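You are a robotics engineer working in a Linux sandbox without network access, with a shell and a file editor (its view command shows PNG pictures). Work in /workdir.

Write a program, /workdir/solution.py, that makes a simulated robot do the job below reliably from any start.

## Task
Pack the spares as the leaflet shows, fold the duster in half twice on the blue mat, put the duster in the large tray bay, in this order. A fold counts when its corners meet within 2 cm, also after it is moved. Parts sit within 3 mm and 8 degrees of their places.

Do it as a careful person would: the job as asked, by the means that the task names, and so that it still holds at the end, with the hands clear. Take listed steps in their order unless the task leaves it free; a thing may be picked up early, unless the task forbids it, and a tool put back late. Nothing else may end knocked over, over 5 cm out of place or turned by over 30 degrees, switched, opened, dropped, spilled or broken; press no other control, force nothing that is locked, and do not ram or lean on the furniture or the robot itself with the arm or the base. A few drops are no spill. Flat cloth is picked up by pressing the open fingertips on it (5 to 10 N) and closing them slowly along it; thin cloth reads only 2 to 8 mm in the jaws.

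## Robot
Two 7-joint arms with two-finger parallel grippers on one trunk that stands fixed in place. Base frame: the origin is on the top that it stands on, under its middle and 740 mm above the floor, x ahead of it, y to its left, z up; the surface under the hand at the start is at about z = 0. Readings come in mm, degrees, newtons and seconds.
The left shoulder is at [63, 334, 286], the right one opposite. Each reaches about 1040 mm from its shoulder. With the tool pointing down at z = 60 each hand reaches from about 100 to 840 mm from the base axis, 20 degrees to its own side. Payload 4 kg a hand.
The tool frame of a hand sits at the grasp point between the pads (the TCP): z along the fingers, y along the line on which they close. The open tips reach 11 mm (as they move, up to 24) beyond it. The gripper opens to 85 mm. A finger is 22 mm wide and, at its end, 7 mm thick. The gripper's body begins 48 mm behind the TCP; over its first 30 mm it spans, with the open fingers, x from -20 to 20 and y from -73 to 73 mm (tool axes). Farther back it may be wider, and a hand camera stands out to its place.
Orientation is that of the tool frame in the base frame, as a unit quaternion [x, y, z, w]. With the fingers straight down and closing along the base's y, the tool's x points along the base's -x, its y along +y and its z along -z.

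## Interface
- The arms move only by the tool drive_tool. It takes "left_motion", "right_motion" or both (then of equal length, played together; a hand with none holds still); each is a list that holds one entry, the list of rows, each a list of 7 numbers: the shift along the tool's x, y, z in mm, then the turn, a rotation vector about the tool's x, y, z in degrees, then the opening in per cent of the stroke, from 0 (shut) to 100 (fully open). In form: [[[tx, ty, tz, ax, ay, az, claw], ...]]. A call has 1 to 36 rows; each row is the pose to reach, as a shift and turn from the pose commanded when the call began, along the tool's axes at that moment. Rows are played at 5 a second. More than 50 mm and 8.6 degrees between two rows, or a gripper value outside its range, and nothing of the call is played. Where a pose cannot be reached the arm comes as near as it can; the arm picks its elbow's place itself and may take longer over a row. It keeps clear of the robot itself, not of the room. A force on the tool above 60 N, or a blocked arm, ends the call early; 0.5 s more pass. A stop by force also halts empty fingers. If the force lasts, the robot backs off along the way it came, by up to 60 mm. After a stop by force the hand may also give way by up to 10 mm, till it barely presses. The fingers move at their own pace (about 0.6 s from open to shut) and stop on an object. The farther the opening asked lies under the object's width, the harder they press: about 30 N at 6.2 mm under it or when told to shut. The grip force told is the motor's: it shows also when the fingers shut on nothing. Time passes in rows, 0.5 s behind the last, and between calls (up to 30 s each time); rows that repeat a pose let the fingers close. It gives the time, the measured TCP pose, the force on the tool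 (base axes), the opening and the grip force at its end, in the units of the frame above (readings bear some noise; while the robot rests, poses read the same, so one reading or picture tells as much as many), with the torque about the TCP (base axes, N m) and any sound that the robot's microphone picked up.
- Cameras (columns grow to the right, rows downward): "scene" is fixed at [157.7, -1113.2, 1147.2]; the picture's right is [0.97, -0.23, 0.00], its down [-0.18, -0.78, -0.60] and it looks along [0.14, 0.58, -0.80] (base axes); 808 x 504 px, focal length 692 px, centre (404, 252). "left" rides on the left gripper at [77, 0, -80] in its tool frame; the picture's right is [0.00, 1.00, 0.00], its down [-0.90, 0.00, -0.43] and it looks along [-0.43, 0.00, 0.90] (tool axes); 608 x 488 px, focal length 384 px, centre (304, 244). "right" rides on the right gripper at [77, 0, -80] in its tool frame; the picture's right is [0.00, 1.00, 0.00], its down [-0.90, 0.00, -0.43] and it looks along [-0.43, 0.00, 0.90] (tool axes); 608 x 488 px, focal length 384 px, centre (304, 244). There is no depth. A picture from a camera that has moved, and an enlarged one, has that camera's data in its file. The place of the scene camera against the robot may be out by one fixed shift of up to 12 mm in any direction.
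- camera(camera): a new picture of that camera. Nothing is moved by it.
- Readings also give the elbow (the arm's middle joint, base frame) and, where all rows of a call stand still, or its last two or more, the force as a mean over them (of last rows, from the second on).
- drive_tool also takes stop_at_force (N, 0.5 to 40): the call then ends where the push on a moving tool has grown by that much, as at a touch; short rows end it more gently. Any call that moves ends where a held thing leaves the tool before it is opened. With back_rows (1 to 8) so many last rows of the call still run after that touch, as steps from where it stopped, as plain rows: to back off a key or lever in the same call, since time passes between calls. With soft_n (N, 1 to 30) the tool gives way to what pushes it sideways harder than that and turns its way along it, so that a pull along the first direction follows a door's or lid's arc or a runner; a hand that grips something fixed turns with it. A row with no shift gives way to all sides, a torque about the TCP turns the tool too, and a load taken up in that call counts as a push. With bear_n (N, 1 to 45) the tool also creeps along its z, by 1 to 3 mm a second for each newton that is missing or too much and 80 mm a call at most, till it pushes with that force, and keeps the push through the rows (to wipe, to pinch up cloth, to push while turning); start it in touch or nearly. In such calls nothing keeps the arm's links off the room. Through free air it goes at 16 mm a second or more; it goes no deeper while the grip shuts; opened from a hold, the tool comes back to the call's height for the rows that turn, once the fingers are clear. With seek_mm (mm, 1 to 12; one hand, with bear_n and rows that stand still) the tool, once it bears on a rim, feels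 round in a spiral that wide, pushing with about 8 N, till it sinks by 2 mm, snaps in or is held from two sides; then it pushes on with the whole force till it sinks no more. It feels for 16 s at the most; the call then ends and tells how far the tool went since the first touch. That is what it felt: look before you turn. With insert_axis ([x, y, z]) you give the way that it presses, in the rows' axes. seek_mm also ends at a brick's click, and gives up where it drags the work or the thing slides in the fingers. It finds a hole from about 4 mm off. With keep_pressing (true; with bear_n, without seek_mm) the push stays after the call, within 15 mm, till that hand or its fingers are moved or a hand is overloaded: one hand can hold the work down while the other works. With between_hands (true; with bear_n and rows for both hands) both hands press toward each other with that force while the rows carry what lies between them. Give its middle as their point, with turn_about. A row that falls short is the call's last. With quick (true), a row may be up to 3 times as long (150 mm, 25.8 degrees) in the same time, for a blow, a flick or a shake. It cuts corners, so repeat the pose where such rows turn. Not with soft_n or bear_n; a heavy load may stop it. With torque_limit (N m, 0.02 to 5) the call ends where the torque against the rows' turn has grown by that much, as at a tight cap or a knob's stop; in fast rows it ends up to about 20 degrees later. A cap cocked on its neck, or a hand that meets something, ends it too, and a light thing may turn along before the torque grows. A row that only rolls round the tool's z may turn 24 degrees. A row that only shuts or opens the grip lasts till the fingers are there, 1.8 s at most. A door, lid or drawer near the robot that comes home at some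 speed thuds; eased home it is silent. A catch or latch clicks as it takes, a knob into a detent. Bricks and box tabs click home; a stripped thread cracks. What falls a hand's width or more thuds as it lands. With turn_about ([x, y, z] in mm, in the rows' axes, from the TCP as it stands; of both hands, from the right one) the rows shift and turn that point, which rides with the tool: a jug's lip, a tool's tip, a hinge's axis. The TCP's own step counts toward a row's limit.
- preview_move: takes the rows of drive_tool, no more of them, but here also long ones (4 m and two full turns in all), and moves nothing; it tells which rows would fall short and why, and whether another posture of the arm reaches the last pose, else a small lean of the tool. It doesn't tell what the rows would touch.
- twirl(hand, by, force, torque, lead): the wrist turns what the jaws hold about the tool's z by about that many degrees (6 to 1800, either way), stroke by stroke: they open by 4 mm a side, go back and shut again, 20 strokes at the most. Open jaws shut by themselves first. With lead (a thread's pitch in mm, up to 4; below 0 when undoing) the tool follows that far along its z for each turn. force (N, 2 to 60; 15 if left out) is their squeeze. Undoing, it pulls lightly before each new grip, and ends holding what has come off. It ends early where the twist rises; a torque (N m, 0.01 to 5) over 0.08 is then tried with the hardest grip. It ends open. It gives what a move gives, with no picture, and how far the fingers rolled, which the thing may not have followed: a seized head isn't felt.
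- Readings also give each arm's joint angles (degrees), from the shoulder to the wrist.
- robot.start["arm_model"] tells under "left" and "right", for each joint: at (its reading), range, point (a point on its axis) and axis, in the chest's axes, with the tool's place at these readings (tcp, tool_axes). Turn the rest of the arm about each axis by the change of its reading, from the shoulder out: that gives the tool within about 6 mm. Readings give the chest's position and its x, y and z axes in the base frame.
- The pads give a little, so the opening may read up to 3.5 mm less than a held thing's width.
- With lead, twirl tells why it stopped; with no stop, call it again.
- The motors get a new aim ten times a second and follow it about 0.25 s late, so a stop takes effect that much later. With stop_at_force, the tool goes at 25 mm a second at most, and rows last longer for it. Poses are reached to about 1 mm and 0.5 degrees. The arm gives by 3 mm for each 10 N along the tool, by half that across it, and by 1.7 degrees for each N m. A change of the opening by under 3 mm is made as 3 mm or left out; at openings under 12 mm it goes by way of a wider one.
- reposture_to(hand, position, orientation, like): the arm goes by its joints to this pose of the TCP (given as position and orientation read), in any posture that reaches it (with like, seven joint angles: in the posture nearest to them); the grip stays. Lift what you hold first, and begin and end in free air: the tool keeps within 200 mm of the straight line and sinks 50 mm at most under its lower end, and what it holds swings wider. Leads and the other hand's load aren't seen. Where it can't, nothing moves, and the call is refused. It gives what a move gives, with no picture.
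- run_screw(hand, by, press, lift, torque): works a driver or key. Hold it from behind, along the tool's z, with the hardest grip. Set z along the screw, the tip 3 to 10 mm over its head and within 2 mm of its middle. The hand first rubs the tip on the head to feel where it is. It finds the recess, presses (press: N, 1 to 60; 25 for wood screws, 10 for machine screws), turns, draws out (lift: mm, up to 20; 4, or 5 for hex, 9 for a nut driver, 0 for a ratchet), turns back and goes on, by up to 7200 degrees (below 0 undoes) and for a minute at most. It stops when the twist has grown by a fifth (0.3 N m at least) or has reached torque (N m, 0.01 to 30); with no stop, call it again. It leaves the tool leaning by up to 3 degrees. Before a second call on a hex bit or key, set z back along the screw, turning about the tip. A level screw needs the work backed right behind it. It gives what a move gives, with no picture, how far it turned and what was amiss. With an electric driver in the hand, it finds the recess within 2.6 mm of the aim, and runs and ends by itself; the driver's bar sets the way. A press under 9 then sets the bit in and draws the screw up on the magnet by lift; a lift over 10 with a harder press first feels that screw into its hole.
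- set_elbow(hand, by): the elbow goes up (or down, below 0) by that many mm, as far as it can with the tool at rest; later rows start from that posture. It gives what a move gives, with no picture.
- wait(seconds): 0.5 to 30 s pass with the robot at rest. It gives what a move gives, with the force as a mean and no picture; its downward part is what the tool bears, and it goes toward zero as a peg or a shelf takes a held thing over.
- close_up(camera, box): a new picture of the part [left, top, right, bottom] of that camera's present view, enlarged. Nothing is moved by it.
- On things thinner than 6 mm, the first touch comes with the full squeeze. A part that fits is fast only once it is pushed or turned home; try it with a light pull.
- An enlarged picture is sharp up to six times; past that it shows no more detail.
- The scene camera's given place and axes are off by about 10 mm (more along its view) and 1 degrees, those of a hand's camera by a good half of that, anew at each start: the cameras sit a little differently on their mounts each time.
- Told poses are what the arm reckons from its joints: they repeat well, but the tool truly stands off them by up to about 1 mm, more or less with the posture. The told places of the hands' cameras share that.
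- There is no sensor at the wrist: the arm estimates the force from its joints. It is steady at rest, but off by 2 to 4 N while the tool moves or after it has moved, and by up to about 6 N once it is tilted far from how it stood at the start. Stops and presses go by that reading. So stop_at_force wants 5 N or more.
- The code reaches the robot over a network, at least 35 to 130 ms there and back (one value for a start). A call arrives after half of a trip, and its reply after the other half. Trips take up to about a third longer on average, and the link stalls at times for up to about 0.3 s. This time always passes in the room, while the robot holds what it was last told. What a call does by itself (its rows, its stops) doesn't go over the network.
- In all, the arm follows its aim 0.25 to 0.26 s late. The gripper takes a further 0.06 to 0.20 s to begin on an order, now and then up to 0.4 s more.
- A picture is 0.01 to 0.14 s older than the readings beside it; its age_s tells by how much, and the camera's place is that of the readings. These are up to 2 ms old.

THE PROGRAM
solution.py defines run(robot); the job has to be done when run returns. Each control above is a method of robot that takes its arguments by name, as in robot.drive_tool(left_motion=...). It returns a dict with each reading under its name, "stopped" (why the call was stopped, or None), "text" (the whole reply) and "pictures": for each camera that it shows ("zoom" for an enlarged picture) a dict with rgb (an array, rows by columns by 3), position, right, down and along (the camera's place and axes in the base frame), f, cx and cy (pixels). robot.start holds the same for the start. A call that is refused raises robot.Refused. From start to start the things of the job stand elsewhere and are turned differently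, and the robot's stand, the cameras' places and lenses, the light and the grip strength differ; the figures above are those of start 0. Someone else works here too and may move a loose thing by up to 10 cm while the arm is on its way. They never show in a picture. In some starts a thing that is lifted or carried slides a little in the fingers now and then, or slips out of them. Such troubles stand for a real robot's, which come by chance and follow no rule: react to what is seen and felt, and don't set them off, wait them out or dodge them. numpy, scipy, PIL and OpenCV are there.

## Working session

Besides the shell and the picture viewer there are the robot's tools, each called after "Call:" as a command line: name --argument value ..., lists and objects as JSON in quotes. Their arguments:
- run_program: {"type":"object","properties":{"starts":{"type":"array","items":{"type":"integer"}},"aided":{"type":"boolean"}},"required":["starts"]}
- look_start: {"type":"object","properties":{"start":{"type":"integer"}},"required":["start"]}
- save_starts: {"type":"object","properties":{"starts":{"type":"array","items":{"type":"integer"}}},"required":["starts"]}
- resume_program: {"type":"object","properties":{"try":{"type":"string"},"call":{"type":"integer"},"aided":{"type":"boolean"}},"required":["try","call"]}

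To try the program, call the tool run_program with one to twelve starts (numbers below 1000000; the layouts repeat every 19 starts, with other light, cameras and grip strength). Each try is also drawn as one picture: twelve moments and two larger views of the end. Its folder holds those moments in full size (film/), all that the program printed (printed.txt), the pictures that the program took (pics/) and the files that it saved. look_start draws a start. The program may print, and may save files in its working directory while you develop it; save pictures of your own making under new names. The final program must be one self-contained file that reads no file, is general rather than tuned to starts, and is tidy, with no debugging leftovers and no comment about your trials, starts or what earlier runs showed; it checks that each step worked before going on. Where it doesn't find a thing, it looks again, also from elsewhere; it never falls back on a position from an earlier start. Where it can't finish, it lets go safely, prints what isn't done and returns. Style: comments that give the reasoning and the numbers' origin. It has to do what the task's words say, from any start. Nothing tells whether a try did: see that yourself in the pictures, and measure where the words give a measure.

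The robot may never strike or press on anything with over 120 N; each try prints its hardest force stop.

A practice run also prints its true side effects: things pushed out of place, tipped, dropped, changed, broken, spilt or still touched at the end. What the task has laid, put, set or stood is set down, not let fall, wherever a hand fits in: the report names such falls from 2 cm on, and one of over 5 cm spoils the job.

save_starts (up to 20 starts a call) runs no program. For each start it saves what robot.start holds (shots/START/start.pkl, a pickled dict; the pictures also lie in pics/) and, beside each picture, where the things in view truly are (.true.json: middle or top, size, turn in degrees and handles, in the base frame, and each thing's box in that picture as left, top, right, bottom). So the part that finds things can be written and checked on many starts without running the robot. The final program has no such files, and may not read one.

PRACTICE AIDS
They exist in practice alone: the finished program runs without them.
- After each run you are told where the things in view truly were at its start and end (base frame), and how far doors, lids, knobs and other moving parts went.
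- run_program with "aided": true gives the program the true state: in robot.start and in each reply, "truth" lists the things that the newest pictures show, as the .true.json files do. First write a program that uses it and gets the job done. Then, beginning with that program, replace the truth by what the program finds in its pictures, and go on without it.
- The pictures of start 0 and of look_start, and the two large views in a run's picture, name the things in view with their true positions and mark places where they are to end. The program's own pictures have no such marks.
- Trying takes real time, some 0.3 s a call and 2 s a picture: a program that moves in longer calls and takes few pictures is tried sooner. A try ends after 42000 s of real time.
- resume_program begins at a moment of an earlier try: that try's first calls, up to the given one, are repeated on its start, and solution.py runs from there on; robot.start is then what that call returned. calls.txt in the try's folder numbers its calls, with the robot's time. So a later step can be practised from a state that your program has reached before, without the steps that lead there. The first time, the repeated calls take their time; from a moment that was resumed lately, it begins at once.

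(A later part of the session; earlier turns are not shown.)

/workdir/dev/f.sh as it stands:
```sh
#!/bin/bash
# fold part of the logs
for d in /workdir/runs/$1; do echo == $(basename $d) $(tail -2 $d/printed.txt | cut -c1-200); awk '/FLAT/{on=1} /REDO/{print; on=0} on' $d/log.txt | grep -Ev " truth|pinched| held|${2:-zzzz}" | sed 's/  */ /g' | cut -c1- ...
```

```bash
cd /workdir; bash dev/f.sh '177_*' 'measure|corner|felt|rolled [0-9.]* .*\|2[0-9][0-9]|STOWED| F \[|shift' 100
```

```text
== 177_start28
[100] FLAT 221 156,208,14 160,-58,4 -109,-56,4 -109,207,15 |378
[128] no feel
[146] taken 61 24.54 4.9 177,52,4 187,59,4 -49,29,4 -99,51,4 |286
[150] !! left hand out of reach, approached as far as the arm can: row 1 (row 1: the arm can't take 
[150] !! short ('l', [5.0, -0.0, 1.0])
[153] turned 35 9,17,8 -131,42,19 -87,28,4 -100,50,4 |143
[156] !! stopped in row 9 (left hand): the force on the tool passed its limit at 442 N (the readings
== 177_start29
[97] FLAT 222 165,204,1 163,-64,6 -96,-68,19 -111,193,1 |376
[150] taken 61 6.15 3.6 139,62,6 132,63,20 -97,60,18 -94,36,13 |236
[157] turned 35 -67,45,22 -89,53,18 -97,61,18 -94,36,13 |35
[163] rolled 28 -94,42,15 -95,51,10 -99,61,16 -94,35,10 |27
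[169] no feel
[171] APART left 7.9 11.88 -94,42,15 -95,51,10 -99,61,16 -94,35,10 |27
[180] arched -89,43,14 -90,53,11 -99,61,17 -94,35,10 |28
[183] taken 61 0 9.6 -82,37,15 -84,49,11 -93,58,17 -94,35,9 |24
[186] gate 9.6 82,-101,15 83,-89,8 72,-78,14 63,-96,12 |26
[188] landed 9.6 297,-142,16 294,-129,12 285,-120,19 275,-140,14 |25
[193] opened 279,-142,16 275,-129,12 266,-121,19 256,-139,14 |25
[199] patted 280,-143,16 278,-129,11 269,-121,18 259,-141,14 |25
[211] APART right 20.06 20.15 280,-143,15 278,-129,11 269,-119,18 260,-141,13 |27
== 177_start30
[127] FLAT 297 159,216,1 168,-59,4 -106,-62,4 -109,206,4 |384
[166] !! left hand out of reach, approached as far as the arm can: row 5 (row 5: the arm would meet 
[181] taken 61 10.23 6.8 150,65,11 156,67,7 -95,43,4 -103,59,7 |259
[188] turned 35 -75,50,17 -98,48,12 -96,43,4 -103,59,6 |31
[194] rolled 28 -95,33,7 -100,34,4 -96,43,4 -103,59,5 |27
[208] APART left 3.23 4.38 -95,33,7 -100,34,5 -96,43,4 -103,59,5 |27
[216] arched -94,35,7 -98,35,5 -96,43,4 -103,59,5 |26
[219] taken 74 0 6 -90,38,8 -94,37,7 -94,44,4 -103,59,6 |25
[222] gate 4.8 261,-134,63 262,-134,58 272,-123,53 271,-113,37 |35
[224] landed 5.2 305,-130,10 303,-132,8 303,-121,6 291,-111,11 |24
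[229] opened 281,-130,10 279,-131,8 279,-120,6 267,-111,11 |24
[235] patted 279,-130,10 277,-132,8 278,-120,6 266,-111,10 |24
[247] APART right 24.64 14.62 279,-130,9 278,-131,7 278,-120,6 265,-110,10 |25
== 177_start31
[81] FLAT 172 164,187,4 154,-82,5 -112,-67,4 -98,184,26 |375
[109] no feel
[120] REDO 258
[310] FLAT 700 160,222,6 167,-46,4 -103,-49,21 -109,217,1 |381
[347] no feel
[358] taken 61 16.57 3.9 128,79,9 140,63,12 -98,50,21 -103,52,10 |244
[365] turned 35 -89,61,19 -103,51,23 -103,48,18 -103,50,9 |21
[371] rolled 28 -122,62,10 -109,47,16 -105,46,12 -103,50,6 |23
[377] no feel
[379] APART left 17.16 16.86 -122,62,10 -109,47,16 -105,46,12 -103,50,6 |23
[388] arched -120,66,9 -108,52,17 -105,47,15 -103,50,8 |25
[391] taken 61 0 3.9 -120,66,12 -109,52,19 -105,49,15 -104,51,8 |23
[392] !! right hand out of reach, approached as far as the arm can: row 8 (row 8: the arm would meet
[392] !! short ('r', [0.0, -0.0, -62.0])
[394] gate 3.9 260,-11,52 254,-19,36 266,-27,34 280,-33,28 |38
[396] landed 3.9 297,-5,10 285,-19,24 280,-24,16 283,-25,11 |27
[401] opened 276,-8,7 261,-19,23 256,-25,16 261,-25,11 |28
[407] patted 275,-8,8 262,-19,24 257,-25,16 261,-25,12 |26
[409] no feel
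[411] APART right 5.32 6.38 275,-8,8 262,-19,24 257,-25,16 261,-25,12 |26
== 177_start32 the duster could not be spread flat
== 177_start33 the duster could not be spread flat
== 177_start34
[87] FLAT 194 153,189,4 142,-75,14 -117,-68,4 -120,190,4 |373
[140] taken 61 10.38 4.8 129,95,14 156,69,15 -84,27,4 -87,61,6 |243
[147] turned 35 -68,75,17 -84,38,19 -84,27,4 -87,61,5 |52
[153] rolled 28 -97,74,20 -98,44,4 -84,26,4 -87,61,4 |52
[167] APART left 18.87 11.05 -99,73,19 -98,46,4 -84,26,4 -87,61,4 |52
[175] arched -93,74,21 -97,44,4 -84,27,4 -87,61,4 |51
[178] taken 74 0 7.1 -82,69,22 -94,41,12 -84,26,4 -87,61,4 |47
[181] gate 7.1 262,-108,62 267,-129,45 284,-138,55 276,-104,53 |38
[183] landed 7.1 307,-111,18 294,-132,17 304,-143,5 305,-109,6 |35
[188] opened 285,-110,19 272,-132,16 281,-143,5 283,-108,6 |36
[194] patted 285,-110,19 273,-132,16 284,-143,5 286,-108,6 |36
[206] APART right 11.73 6.07 285,-122,14 267,-134,16 282,-142,5 285,-107,5 |35
== 177_start35
[104] FLAT 247 187,185,4 154,-78,22 -96,-67,4 -88,208,1 |379
[157] taken 61 13.82 3.7 133,65,5 135,48,19 -89,45,4 -93,53,4 |228
[164] turned 35 -48,70,35 -79,51,23 -91,44,5 -93,53,4 |59
[170] rolled 28 -88,62,18 -88,51,19 -91,44,5 -93,53,4 |22
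[184] APART left 19.71 20.51 -86,62,17 -90,50,16 -91,44,5 -93,53,4 |22
[193] arched -88,70,15 -90,53,16 -91,45,5 -93,53,4 |27
[196] taken 61 0 4.4 -84,75,15 -86,47,17 -87,41,4 -92,52,4 |36
[197] !! right hand out of reach, approached as far as the arm can: row 8 (row 8: the arm would meet
[197] !! short ('r', [-1.0, 0.0, -59.0])
[199] gate 4.4 230,-32,66 233,-28,37 266,-37,9 265,-48,5 |72
[201] landed 4.4 303,-18,18 276,-15,18 291,-34,5 282,-41,5 |34
[206] opened 279,-20,19 254,-20,23 269,-37,5 261,-45,5 |33
[212] patted 278,-20,23 256,-22,27 269,-37,5 260,-46,5 |36
[214] no feel
[216] APART right 11.23 15.32 278,-20,23 256,-22,27 269,-37,5 260,-46,5 |36
== 177_start36
[100] FLAT 221 174,206,1 164,-57,16 -99,-67,4 -90,202,1 |386
[146] REDO 315
[196] FLAT 435 169,194,4 160,-67,23 -104,-71,4 -101,192,3 |381
[241] REDO 530
== 177_start38
[86] FLAT 186 173,204,2 174,-71,13 -91,-70,4 -96,191,6 |380
[139] taken 61 15.92 1.9 180,61,4 144,66,18 -89,30,4 -87,62,6 |270
[147] taken 74 0 3.5 131,65,4 138,57,22 -89,30,4 -87,62,6 |229
[154] turned 35 -6,57,15 -76,55,17 -91,30,4 -88,63,7 |90
[160] rolled 28 -58,53,10 -102,49,4 -95,30,4 -89,62,4 |44
[167] rolled 17.89 -77,52,10 -107,50,4 -95,30,4 -89,62,4 |32
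[179] APART left 34.82 39.47 -74,52,12 -108,49,4 -94,30,4 -89,62,4 |34
[188] arched -67,53,12 -108,49,4 -94,30,4 -89,62,4 |42
[191] taken 74 0 7.6 -62,54,13 -108,49,4 -93,31,4 -89,62,4 |46
[194] gate 7.3 253,-115,108 283,-120,46 283,-138,70 276,-103,70 |69
[196] landed 7.3 350,-114,19 291,-121,6 319,-141,5 324,-110,5 |61
[201] opened 331,-113,15 287,-121,5 297,-139,5 303,-109,5 |46
[207] patted 332,-114,12 286,-122,5 295,-139,5 302,-109,5 |47
[219] APART right 36.1 44.44 338,-113,11 289,-120,5 295,-139,5 301,-108,5 |51
== 177_start41 raise Refused(got["refused"]) Refused: row 1 steps farther than a row can; nothing moved
[217] FLAT 531 157,209,6 158,-59,7 -115,-61,4 -102,210,1 |383
[228] REDO 564
[247] FLAT 611 160,200,8 145,-71,8 -128,-57,4 -100,214,1 |386
[300] taken 61 9.46 20.3 186,61,4 194,77,19 -36,22,4 -87,58,11 |282
== 177_start43
[260] FLAT 599 141,203,25 165,-58,4 -109,-67,4 -116,208,12 |386
[313] taken 61 31.02 4.3 167,49,4 187,75,18 -49,45,4 -107,59,4 |294
[315] !! short ('l', [-13.0, 12.0, -3.0])
[320] turned 35 142,103,4 -61,81,28 -49,44,4 -107,59,4 |253
```

```bash
cd /workdir; wc -l dev/src/*.py; cat solution.py
```

```text
   118 dev/src/a_head.py
   312 dev/src/b_see.py
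   178 dev/src/c_move.py
   108 dev/src/d_bench.py
   406 dev/src/e_pack.py
   145 dev/src/f_outline.py
   601 dev/src/g_fold.py
    49 dev/src/z_run.py
  1917 total
import sys; sys.path.insert(0,'/workdir/dev')
import st, dv
def run(robot):
    n=dv.start_no(); st.once(robot,draw=14 if n%3 else 6,slack=30,**[dict(),dict(hang=0,share=.5),dict(depth=74),dict(side=1)][n%4])
```

```bash
cd /workdir; sed -n 1,420p dev/src/g_fold.py
```

```text
# --------------------------------------------------------------------------- the duster

CLOTH_TOP = MAT_TOP + 2.0
# Mat coordinates that leave room for both hands between the trunk, the right arm's foot, the leaflet and the tray.
RIGHT_HEM, NEAR_HEM, FAR_HEM = 160.0, -65.0, 205.0
LAYER = 0.85    # thickness of the cloth under a pressing finger
PINCH = 45.0    # opening from which flat cloth is gathered
INSET = 18.0    # from a corner to the middle of the fingers that hold it
OTHER = {"left": "right", "right": "left"}
ABREAST, WIDEST = 195.0, 285.0   # least and greatest distance of the hands side by side


class Folder:
    """Spreads the duster, folds it and lays it in the bay."""

    def __init__(self, bench):
        self.bench, self.arms, self.mat = bench, bench.arms, bench.mat
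        self.yaw = self.mat.yaw + 180   # jaws across the line between the hands, cameras toward the tray
        self.sure = []                  # places known to be the cloth's own corners
        self.used = []                  # places where it was last held
        self.drawn = None               # the way that it was last drawn over the mat

    # ---- looking

    def view_of(self, hand, place, height):
        """The outline from right above `place`. The camera is tipped so that it shows above the fingers."""
        pose = Pose.looking(at_height(place, 0) - self.mat.u * height * np.tan(np.radians(13)),
                            height / np.cos(np.radians(13)), self.yaw, 13)
        return Outline(self.bench.look(hand, pose), CLOTH_TOP)

    def survey(self, place=None):
        """The whole outline, wherever the duster has got to."""
        mat = self.mat
        place = mat(0, 70) if place is None else place
        self.bench.park("right")
        for hand, place in (("left", place), ("left", mat(-120, 120)), ("right", mat(300, 0)), ("left", mat(20, 250))):
            if hand == "right":
                self.bench.park("left")
            outline = self.view_of(hand, place, 540)
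            if outline.area and not outline.whole and np.hypot(*(outline.middle - place)[:2]) > 40:
                outline = self.view_of(hand, outline.middle, 560)
            if outline.area:
                return outline
            self.bench.park(hand)
        raise Trouble("the duster was not found")

    # ---- taking hold

    def reach(self, hand, tips, yaw, gap=0.0, way=None):
        """The pose with the fingertips at `tips`, leaning toward `way` as much as the arm needs. By
        default that is along the fingers' width, so that both of them touch."""
        if way is None:
            way = heading(yaw) * np.sign(heading(yaw) @ (SHOULDER[hand] - tips))
        pose = Pose.of_tips(tips, yaw, 0 * UP, gap)
        for _ in range(3):
            pose = Pose.of_tips(tips, yaw, Pose(pose.place, yaw).eased(hand, way).lean, gap)
        return pose

    def strain(self, hand, grip):
        """How awkward a grip is, from 0 on; infinite if the hand would be too near the tray's walls or the leaflet."""
        (u, v), in_tray = self.mat.local(grip.place), self.bench.tray.local(grip.place)
        lean = np.linalg.norm(grip.lean)
        clear = u < 188 and v < (220 if u > -20 else 300) or hand == "right" and np.all(abs(in_tray - BAY_CENTRE) < (72, 58))
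        if not clear or lean > 36 or np.hypot(*grip.place[:2]) < 80:
            return np.inf
        return lean / 100 + max(abs(grip.yaw - 110) - 60, 0) / 200

    def corner_grip(self, hand, outline, corner, toward, inset=INSET):
        """Jaws across the hem that runs from this corner toward the other hand, the outer finger off the cloth."""
        hem = unit(sum(corner.edges)) if corner.angle < 60 else max(corner.edges, key=lambda edge: edge @ toward)
        hem = hem if hem @ toward > 0.7 else toward
        frame = Frame(corner.place, bearing(hem))
        along, across = frame.local(outline.points).T
        under = across[(abs(along - inset) < 8) & (abs(across) < 45)]
        side = np.sign(frame.v @ (outline.middle - corner.place))
        # 6 mm inside the hem; a tip that is narrower than the jaws is taken by its middle.
        if len(under) == 0:
            offset = 0.0
        elif np.ptp(under) > 6 and (abs(along - inset)[abs(across) < 45] < 2).sum() > 5 and np.ptp(under) < 34:
            offset = (under.max() + under.min()) / 2
        else:
            offset = side * (np.percentile(side * under, 15) + 6)
        yaw = bearing(hem if hand == "left" else -hem) + 180
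        return self.reach(hand, frame(inset, offset, CLOTH_TOP), 135 + wrap(yaw - 135), PINCH)

    def holding(self, *hands):
        return all(self.arms.width(hand) > 1.0 for hand in hands)   # empty jaws read 0

    def pinch(self, grips):
        """Press the open fingertips on the cloth and shut them slowly."""
        arms = self.arms
        if not arms.go(**{hand: grip.shifted(85 * UP) for hand, grip in grips.items()}):
            return False
        arms.go(15.0, **{hand: grip.shifted(18 * UP) for hand, grip in grips.items()})
        for hand in grips:
            for _ in range(2):
                if arms.force(hand)[2] < 3.5:
                    arms.touch(hand, arms.aim[hand].place[2] - grips[hand].place[2] + 9)
        for _ in range(3):   # cloth that slides from under a finger ends the call, as if it had been dropped
            wide = max(arms.width(hand) for hand in grips)
            if wide < 13 or arms.play({hand: [arms.aim[hand].but(gap=gap) for gap in closing(wide)] for hand in grips}, bear_n=7):
                break
        log("  pinched", *[(h[0], round(arms.measured(h).place[2]), arms.width(h)) for h in grips])
        return self.holding(*grips)

    def let_go(self, *hands, gap=36.0):
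        self.arms.jaws(3, **{hand: gap for hand in hands})
        self.arms.lift(130, *hands, step=15.0)

    def ready(self):
        """Poses from which the hands can get to any grips side by side."""
        return {"left": Pose(self.mat(-80, 100, 220), self.yaw), "right": Pose(self.mat(160, 100, 220), self.yaw)}

    def abreast(self, us, path):
        """Poses that take the fingertips of the hands, each at its u, along a path of (v, z)."""
        return {hand: [self.reach(hand, self.mat(u, v, z), self.yaw, way=-self.mat.v) for v, z in path] for hand, u in us.items()}

    def track(self, us, path, step=20.0):
        return self.arms.go(step, -self.mat.v, **self.abreast(us, path))

    def raising(self, grips, us, z):
        """Poses from two grips up to the height z over the mat's middle. The hands swing round each
        other, since on straight lines they could come too close."""
        starts = {hand: grip.shifted(60 * UP).but(gap=0.0) for hand, grip in grips.items()}
        ends = self.abreast(us, [(100, z)])
        rows = {hand: [starts[hand]] for hand in HANDS}
        for t in (0.25, 0.5, 0.75, 1.0):
            left, right = (starts[hand].toward(ends[hand][0], t) for hand in HANDS)
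            line = right.place - left.place
            apart = unit(line) * max(us["right"] - us["left"] - np.linalg.norm(line), 0) / 2
            rows["left"].append(left.shifted(-apart).eased("left"))
            rows["right"].append(right.shifted(apart).eased("right"))
        return rows

    @staticmethod
    def stations(grips, beyond):
        """The hands' u that keep their distance, with `beyond` mm of cloth outside the right one."""
        span = min(np.hypot(*(grips["right"].place - grips["left"].place)[:2]), WIDEST)
        return {"left": RIGHT_HEM - beyond - span, "right": RIGHT_HEM - beyond}

    # ---- spreading

    def rate(self, corner):
        def among(places):
            return any(np.hypot(*(corner.place - p)[:2]) < 35 for p in places)
        return corner.clean + 0.2 * (corner.angle < 100) + 0.4 * among(self.sure) - 0.3 * among(self.used)

    def best_pair(self, outline):
        """The two places most likely to be the ends of one hem, and the grips for them; None if there are none."""
        plans = []
        for left, right in outline.pairs():
            span = np.linalg.norm(right.place - left.place)
            toward = unit(right.place - left.place)
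            # The arms can cross only a little. Two doubled corners would just keep the folds between them.
            if span > ABREAST + 2 * INSET and toward[1] < 0.5 and max(left.clean, right.clean) > 0.55:
                # A grip creases the corner beside it. Once the duster is open, they are taken as far off as there is room for.
                inset = min((span - ABREAST) / 2, 2 * INSET if outline.area > 0.85 * DUSTER ** 2 else INSET)
                grips = {"left": self.corner_grip("left", outline, left, toward, inset),
                         "right": self.corner_grip("right", outline, right, -toward, inset)}
                merit = self.rate(left) + self.rate(right) - sum(self.strain(*g) for g in grips.items())
                merit += (span < DUSTER + 15) * (0.3 + 0.5 * outline.straight(left.place, right.place))
                if outline.area > 0.85 * DUSTER ** 2:   # from the far side it is laid out best, with the fingers plumb
                    merit += 0.4 * (min(self.mat.local(c.place)[1] for c in (left, right)) > 130)
                plans.append((merit, (left, right), grips, inset + right.short))
        for merit, pair, grips, overhang in sorted((p for p in plans if p[0] > -np.inf), key=lambda plan: -plan[0])[:8]:
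            up = self.raising(grips, self.stations(grips, overhang), 290)
            if self.arms.can({hand: [self.ready()[hand], grip.shifted(85 * UP), grip] + up[hand] for hand, grip in grips.items()}):
                log(" pair", merit, *[c.clean for c in pair], *[c.short for c in pair], *[self.mat.local(g.place) for g in grips.values()],
                    *[round(g.yaw) for g in grips.values()], np.linalg.norm(grips["right"].lean))
                return pair, grips, overhang
            log(" cannot", merit, *[self.mat.local(g.place) for g in grips.values()])
        return None

    def lay_out(self, beyond, onward, stretch):
        """Hang the duster from both hands and lay it out toward the far (1) or near (-1) side of the mat."""
        mat, arms = self.mat, self.arms
        us = self.stations(arms.aim, beyond)
        arms.go(25.0, **self.raising(arms.aim, us, 290))
        if not self.holding(*HANDS):
            return self.go_on_singly()
        room = us["left"] - (us["right"] - WIDEST)
        if stretch and room > 15:
            # A stop at 5 N comes some 15 mm after the cloth is taut, as the arms give.
            arms.go(5.0, left=arms.aim["left"].shifted(-room * mat.u), stop_at_force=5)
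            us["left"] = min(us["left"], mat.local(arms.aim["left"].place)[0] + 15)
            log("  taut", us["right"] - us["left"], arms.now["stopped"] and "stop", arms.force("left") @ mat.u)
        first, last = (NEAR_HEM - 22, FAR_HEM - 15) if onward > 0 else (FAR_HEM + 5, NEAR_HEM + 8)
        # Some 245 mm hang below the fingers. The hands go a little farther than that, so that it ends up taut.
        for path, step in (([(first, 290), (first, 262)], 25.0), ([(last - 70 * onward, 70), (last, 12)], 15.0)):
            if not self.holding(*HANDS) or not self.track(us, path, step):
                return self.go_on_singly()
        log("  held", arms.width("left"), arms.width("right"))
        self.let_go(*HANDS)
        self.used = [mat(us["left"] - INSET, last + 15 * onward), mat(RIGHT_HEM, last + 15 * onward)]
        self.drawn = onward * mat.v

    def go_on_singly(self):
        """One of two hands has lost the duster: the other still has to lay it down."""
        hand = max(HANDS, key=self.arms.width)
        log("  singly", hand, self.arms.width(hand))
        self.let_go(OTHER[hand])
        self.bench.park(OTHER[hand])
        if self.holding(hand):
            self.trail(hand)
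        self.let_go(hand)

    def hang_out(self, outline, pair, grips, overhang):
        left, right = (corner.place for corner in pair)
        # It leaves the jaws cleanly only if it trails on the side where it lay when they took it. That matters
        # when these are surely its corners; if not, it is laid outward, where its next ones are best reached.
        beyond = np.cross(right - left, outline.middle - left)[2] > 0
        onward = -1 if beyond and min(self.rate(c) for c in pair) > P["natural"] else 1
        self.arms.go(**self.ready())
        self.sure, self.used = [], [left, right]
        if self.pinch(grips):
            self.lay_out(overhang, onward, stretch=not outline.straight(left, right))
        else:
            self.let_go(*HANDS)

    def drag_out(self, outline):
        """Begin afresh: hang the duster from one hand, by its top layer."""
        plans = []
        for corner in outline.corners():
            inward = unit(sum(corner.edges))
            for hand in HANDS:
                for depth in (40, 70):
                    grip = self.reach(hand, corner.place + depth * inward, 135 + wrap(bearing(inward) - 45, 180), PINCH)
                    plans.append((self.rate(corner) - self.strain(hand, grip) - (hand == "right") - depth / 30, hand, grip, corner))
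        for merit, hand, grip, corner in sorted(plans, key=lambda plan: -plan[0]):
            self.bench.park(OTHER[hand])
            if merit > -np.inf and self.arms.can({hand: [grip.shifted(85 * UP), grip]}):
                log(" drag", hand, self.mat.local(grip.place), grip.yaw)
                self.sure, self.used = [], [corner.place]
                if not (self.pinch({hand: grip}) and self.trail(hand)):
                    self.let_go(hand)
                return
        raise Trouble("the duster lies where it can't be picked up")

    def trail(self, hand):
        """Draw the hanging duster out along the mat. What trails farthest is a corner. Hung from that
        as well, it shows the next corners. True if it has been let go."""
        mat, arms = self.mat, self.arms
        start, end = (mat(130, 60, 365), mat(-140, 180, 40)) if hand == "left" else (mat(-90, 130, 400), mat(150, 110, 40))
        arms.lift(250 if hand == "left" else 400, hand, step=25.0)
        for place, step in ((start, 25.0), (end, 20.0)):
            if self.holding(hand):
                arms.go(step, **{hand: Pose(place, self.yaw)})
        self.used, self.drawn = [], unit(at_height(end - start, 0))
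        if hand == "right" or not self.holding(hand):
            return False
        outline = self.view_tail()
        tail = min(outline.corners() if outline.area else [], key=lambda c: c.place @ self.drawn, default=None)
        if tail is None:
            return False
        grip = self.corner_grip("right", outline, tail, unit(at_height(end - tail.place, 0)))
        log(" tail", mat.local(grip.place), grip.yaw, np.linalg.norm(grip.lean))
        if np.hypot(*(grip.place - end)[:2]) < ABREAST - 20 or self.strain("right", grip) == np.inf or not arms.can(
                {"right": [grip.shifted(85 * UP), grip]}):
            return False
        if not self.pinch({"right": grip}):
            self.let_go("right")
            return False
        self.lay_out(INSET, 1, stretch=True)
        self.sure = self.used[1:]
        return True

    def view_tail(self):
        return Outline(self.bench.look("right", Pose.looking(self.mat(20, 100), 420, self.yaw, 20)), CLOTH_TOP)

    def lies_flat(self, outline, limit):
        """Its corners, if it lies open and none of them is short by `limit`."""
        quad = outline.quad(self.mat.yaw)
        short, bulge = outline.misfit(quad)
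        log(" flat?", outline.area / DUSTER ** 2, lengths(quad), short, bulge, outline.flat.sum() / outline.area)
        square = np.all(abs(lengths(quad) - DUSTER) < 13) and outline.area > 0.9 * DUSTER ** 2
        return quad if outline.whole and square and max(*short, bulge) < limit else None

    def straighten(self, outline):
        """Of a duster that lies open but for its corners: get those out, be they folded over or tucked under."""
        for mend, least in ((self.roll_out, 8), (self.untuck, 11), (self.roll_out, 11)):
            if (quad := self.lies_flat(outline, 45)) is None or (short := outline.misfit(quad)[0]).max() < least:
                break
            for k in np.flatnonzero(short >= least):
                mend(quad[k], outward(quad, k), short[k], 1)
            outline = self.survey(quad.mean(axis=0))
        return outline

    def part_tails(self, outline):
        """Doubled over, it trails two corners, one on the other, just where a finger has to press. Draw the
        upper one back; or, if that turns out to be the longer one, farther out. Gives the new outline."""
        tail = outline.farthest(-self.drawn)
        inward = unit(at_height(outline.middle - tail, 0))
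        self.draw(tail + 68 * inward, 45 * inward, 2)
        outline = self.survey()
        if ((shorter := outline.farthest(-self.drawn)) - tail) @ inward > 12:
            self.draw(shorter + 35 * inward, -75 * inward, 2)
            outline = self.survey()
        return outline

    def spread(self):
        """Lay the duster out again and again, each time by its best corners, until it lies flat. Gives its corners."""
        best, stale, self.used, self.drawn = 0.0, 0, [], None
        for rounds in range(ROUNDS):
            outline = self.straighten(self.survey())
            if (quad := self.lies_flat(outline, 13 + rounds / 2)) is not None:   # a curl that stays is put up with in the end
                return quad
            open_part = outline.area / DUSTER ** 2
            if self.drawn is not None:   # what trails farthest lies farthest from the hands, and of a square that is a corner
                outline = self.part_tails(outline) if 0.33 < open_part < 0.6 else outline
                self.sure, self.drawn = self.sure + [outline.farthest(-self.drawn)], None
            best, stale = (open_part, 0) if open_part > min(best + 0.08, 0.8) else (best, stale + 1)
            if stale < 2 and (plan := self.best_pair(outline)) is not None:
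                self.hang_out(outline, *plan)
            else:
                self.drag_out(outline)
                best, stale = 0.0, 0
        raise Trouble("the duster could not be spread flat")

    # ---- smoothing

    def pressing(self, hand, place, yaw, layers, height):
        """The pose of the shut fingers at this height over where they would press that many layers flat."""
        in_tray = np.all(abs(self.bench.tray.local(place)) < TRAY_HALF)
        floor = TRAY_FLOOR if in_tray else MAT_TOP * (abs(self.mat.local(place)).max() < MAT_HALF + 6)
        lean = np.linalg.norm(self.reach(hand, at_height(place, floor), yaw, way=-self.mat.v).lean)
        touch = floor + LAYER * layers + 7 * np.sin(np.radians(lean))   # leaning, they touch with an edge
        return self.reach(hand, at_height(place, touch + height), yaw, way=-self.mat.v)

    def stroke(self, origin, way, layers, path, step):
        """Take the shut fingers of either hand along a path of (distance from `origin` along `way`, height).
        The arm gives 3 mm at 10 N, so that a height of -1 presses lightly and one of -3 firmly."""
        square = sorted((y for y in bearing(way) + (-90, 90, 270, 450) if -25 < y < 295), key=lambda y: abs(y - 135))
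        for hand in HANDS:
            self.bench.park(OTHER[hand])
            for yaw in (*square, self.yaw):
                rows = [self.pressing(hand, origin + d * way, yaw, layers, z)
                        for d, z in ((path[0][0], 70), (path[0][0], 25), *path, (path[-1][0], 25))]
                if self.strain(hand, rows[len(rows) // 2]) < np.inf and self.arms.can({hand: [rows[0], rows[2], rows[-2]]}):
                    self.arms.go(**{hand: rows[:2]})
                    self.arms.go(step, -self.mat.v, **{hand: rows[2:]})
                    self.arms.lift(110, hand)
                    return
        log("  no stroke")

    def roll_out(self, corner, way, short, layers):
        """Pat toward a corner in low hops. The hops lift a dog-ear over, and the pats take out its crease.
        A plain stroke would not do: the cloth clings to the fingers and pleats ahead of them."""
        reach = max(2 * short + 15, 37)
        stops, hop = np.linspace(-reach, -4, int(reach / 12) + 1, retstep=True)
        path = [(d + ahead, z) for d in stops for ahead, z in ((0, 6), (0, 2), (0, -3), (0, -3), (0, 2.5), (hop / 2, 6))]
        self.stroke(corner, way, layers, path[:-1], 8.0)
        log("  rolled", short, snap=1)

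    def untuck(self, corner, way, short, layers):
        """Press on a corner that is tucked under and draw it inward: its tip clings to what is below and comes
        out behind the fingers. Then step back onto the tip and draw it out to its place."""
        on, off = -0.9 * short - 7, -2.9 * short - 11
        self.stroke(corner, way, layers, [(on, 2), (on, -1), (on, -1), (off, -1), (off, -1), (off, 5), (off + short, 5),
                                          (off + short, -2), (off + short, -2), (-7, -1), (-7, -3), (-7, -3)], 4.0)
        log("  untucked", short, snap=1)

    def draw(self, start, way, layers):
        """Move the top layer by one finger. The others stay, as the mat holds better than cloth on cloth."""
        by = np.linalg.norm(way)
        self.stroke(start, way / by, layers, [(0, 8), (0, 2), (0, -1), (0, -1), (by, -1), (by, -1)], 8.0)

    def level(self, place):
        """Whether the shut fingers can be set down there, all on the mat or all on the bay's floor."""
        return abs(self.mat.local(place)).max() < MAT_HALF - 5 or np.all(abs(self.bench.tray.local(place) - BAY_CENTRE) + 16 < BAY_HALF)

    def feel(self, hand, quad, k, depths):
        """Count the layers that reach to within each of `depths` of a corner, by the height at which the shut
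        fingers come to rest there, against that on a bare place nearby. A camera sees only the top one."""
        arms, way = self.arms, outward(quad, k)
        out = unit(quad[k] - quad[k ^ 1]), unit(quad[k] - quad[3 - k])
        beside = [quad[k] + 22 * a - along * b for along in (20, 60, 120) for a, b in (out, out[::-1])]
        places = [max(beside, key=self.level), *(quad[k] - (depth - 7) * way for depth in depths)]
        for yaw in sorted((y for y in bearing(way) + (-90, 90, 270, 450) if -25 < y < 295), key=lambda y: abs(y - 135)):
            presses = [[self.pressing(hand, place, yaw, 0, z) for z in (32, 9, 3, -1, -1)] for place in places]
            if all(map(self.level, places)) and arms.can({hand: [presses[0][0].shifted(50 * UP), presses[0][1], presses[-1][1]]}):
                break
        else:
            log("  no feel")
            return np.zeros(len(depths))
        arms.go(**{hand: presses[0][0].shifted(50 * UP)})
        heights, above = [], presses[0][0]
        for press in presses:
            arms.go(25.0, **{hand: [above, *press]})
            heights.append(arms.measured(hand).place[2] - press[-1].place[2])
            above = press[0]
        arms.lift(110, hand)
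        log("  felt", *(f"{d}:{h - heights[0]:.1f}" for d, h in zip(depths, heights[1:])), heights[0], snap=1)
        return (np.array(heights[1:]) - heights[0]) / LAYER

    def corner(self, hand, quad, k):
        """A close look at the right (0) or left (1) open corner of a stack: where the top layer's corner
        is, and the one that shows farthest from it."""
        frame = Frame(quad[k], bearing(outward(quad, k)) - 45)
        view = self.bench.look(hand, Pose.looking(frame(-20, -50) if k else frame(-38, -38), 230, self.yaw - 45 - 45 * k, 19))
        top, other = (frame(*p) for p in layers_at(view, frame))
        log("  corner", k, self.mat.local(quad[k]), self.mat.local(top), self.mat.local(other), snap=view)
        return top, other

    # ---- folding

    def fold_once(self, quad):
        """Lift it by its midline, so that both halves hang equally long, and lay them toward the far side."""
        left, right = (quad[1] + quad[2]) / 2, (quad[0] + quad[3]) / 2
        along = unit(right - left)
        yaw = 135 + wrap(bearing(along) + 45)
        grips = {"left": self.reach("left", left + 35 * along, yaw, PINCH), "right": self.reach("right", right - 35 * along, yaw, PINCH)}
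        self.arms.go(**self.ready())
        if self.pinch(grips):
            us = self.stations(self.arms.aim, 18)
            self.arms.go(15.0, **self.raising(self.arms.aim, us, 166))
            self.track(us, [(-45, 166)])
            # The hems are swept along the mat before they bear weight, so that none of them is left curled ahead.
            self.track(us, [(-38, 130), (15, 120), (55, 98), (115, 48), (150, 24), (170, 14)], 12.0)
```

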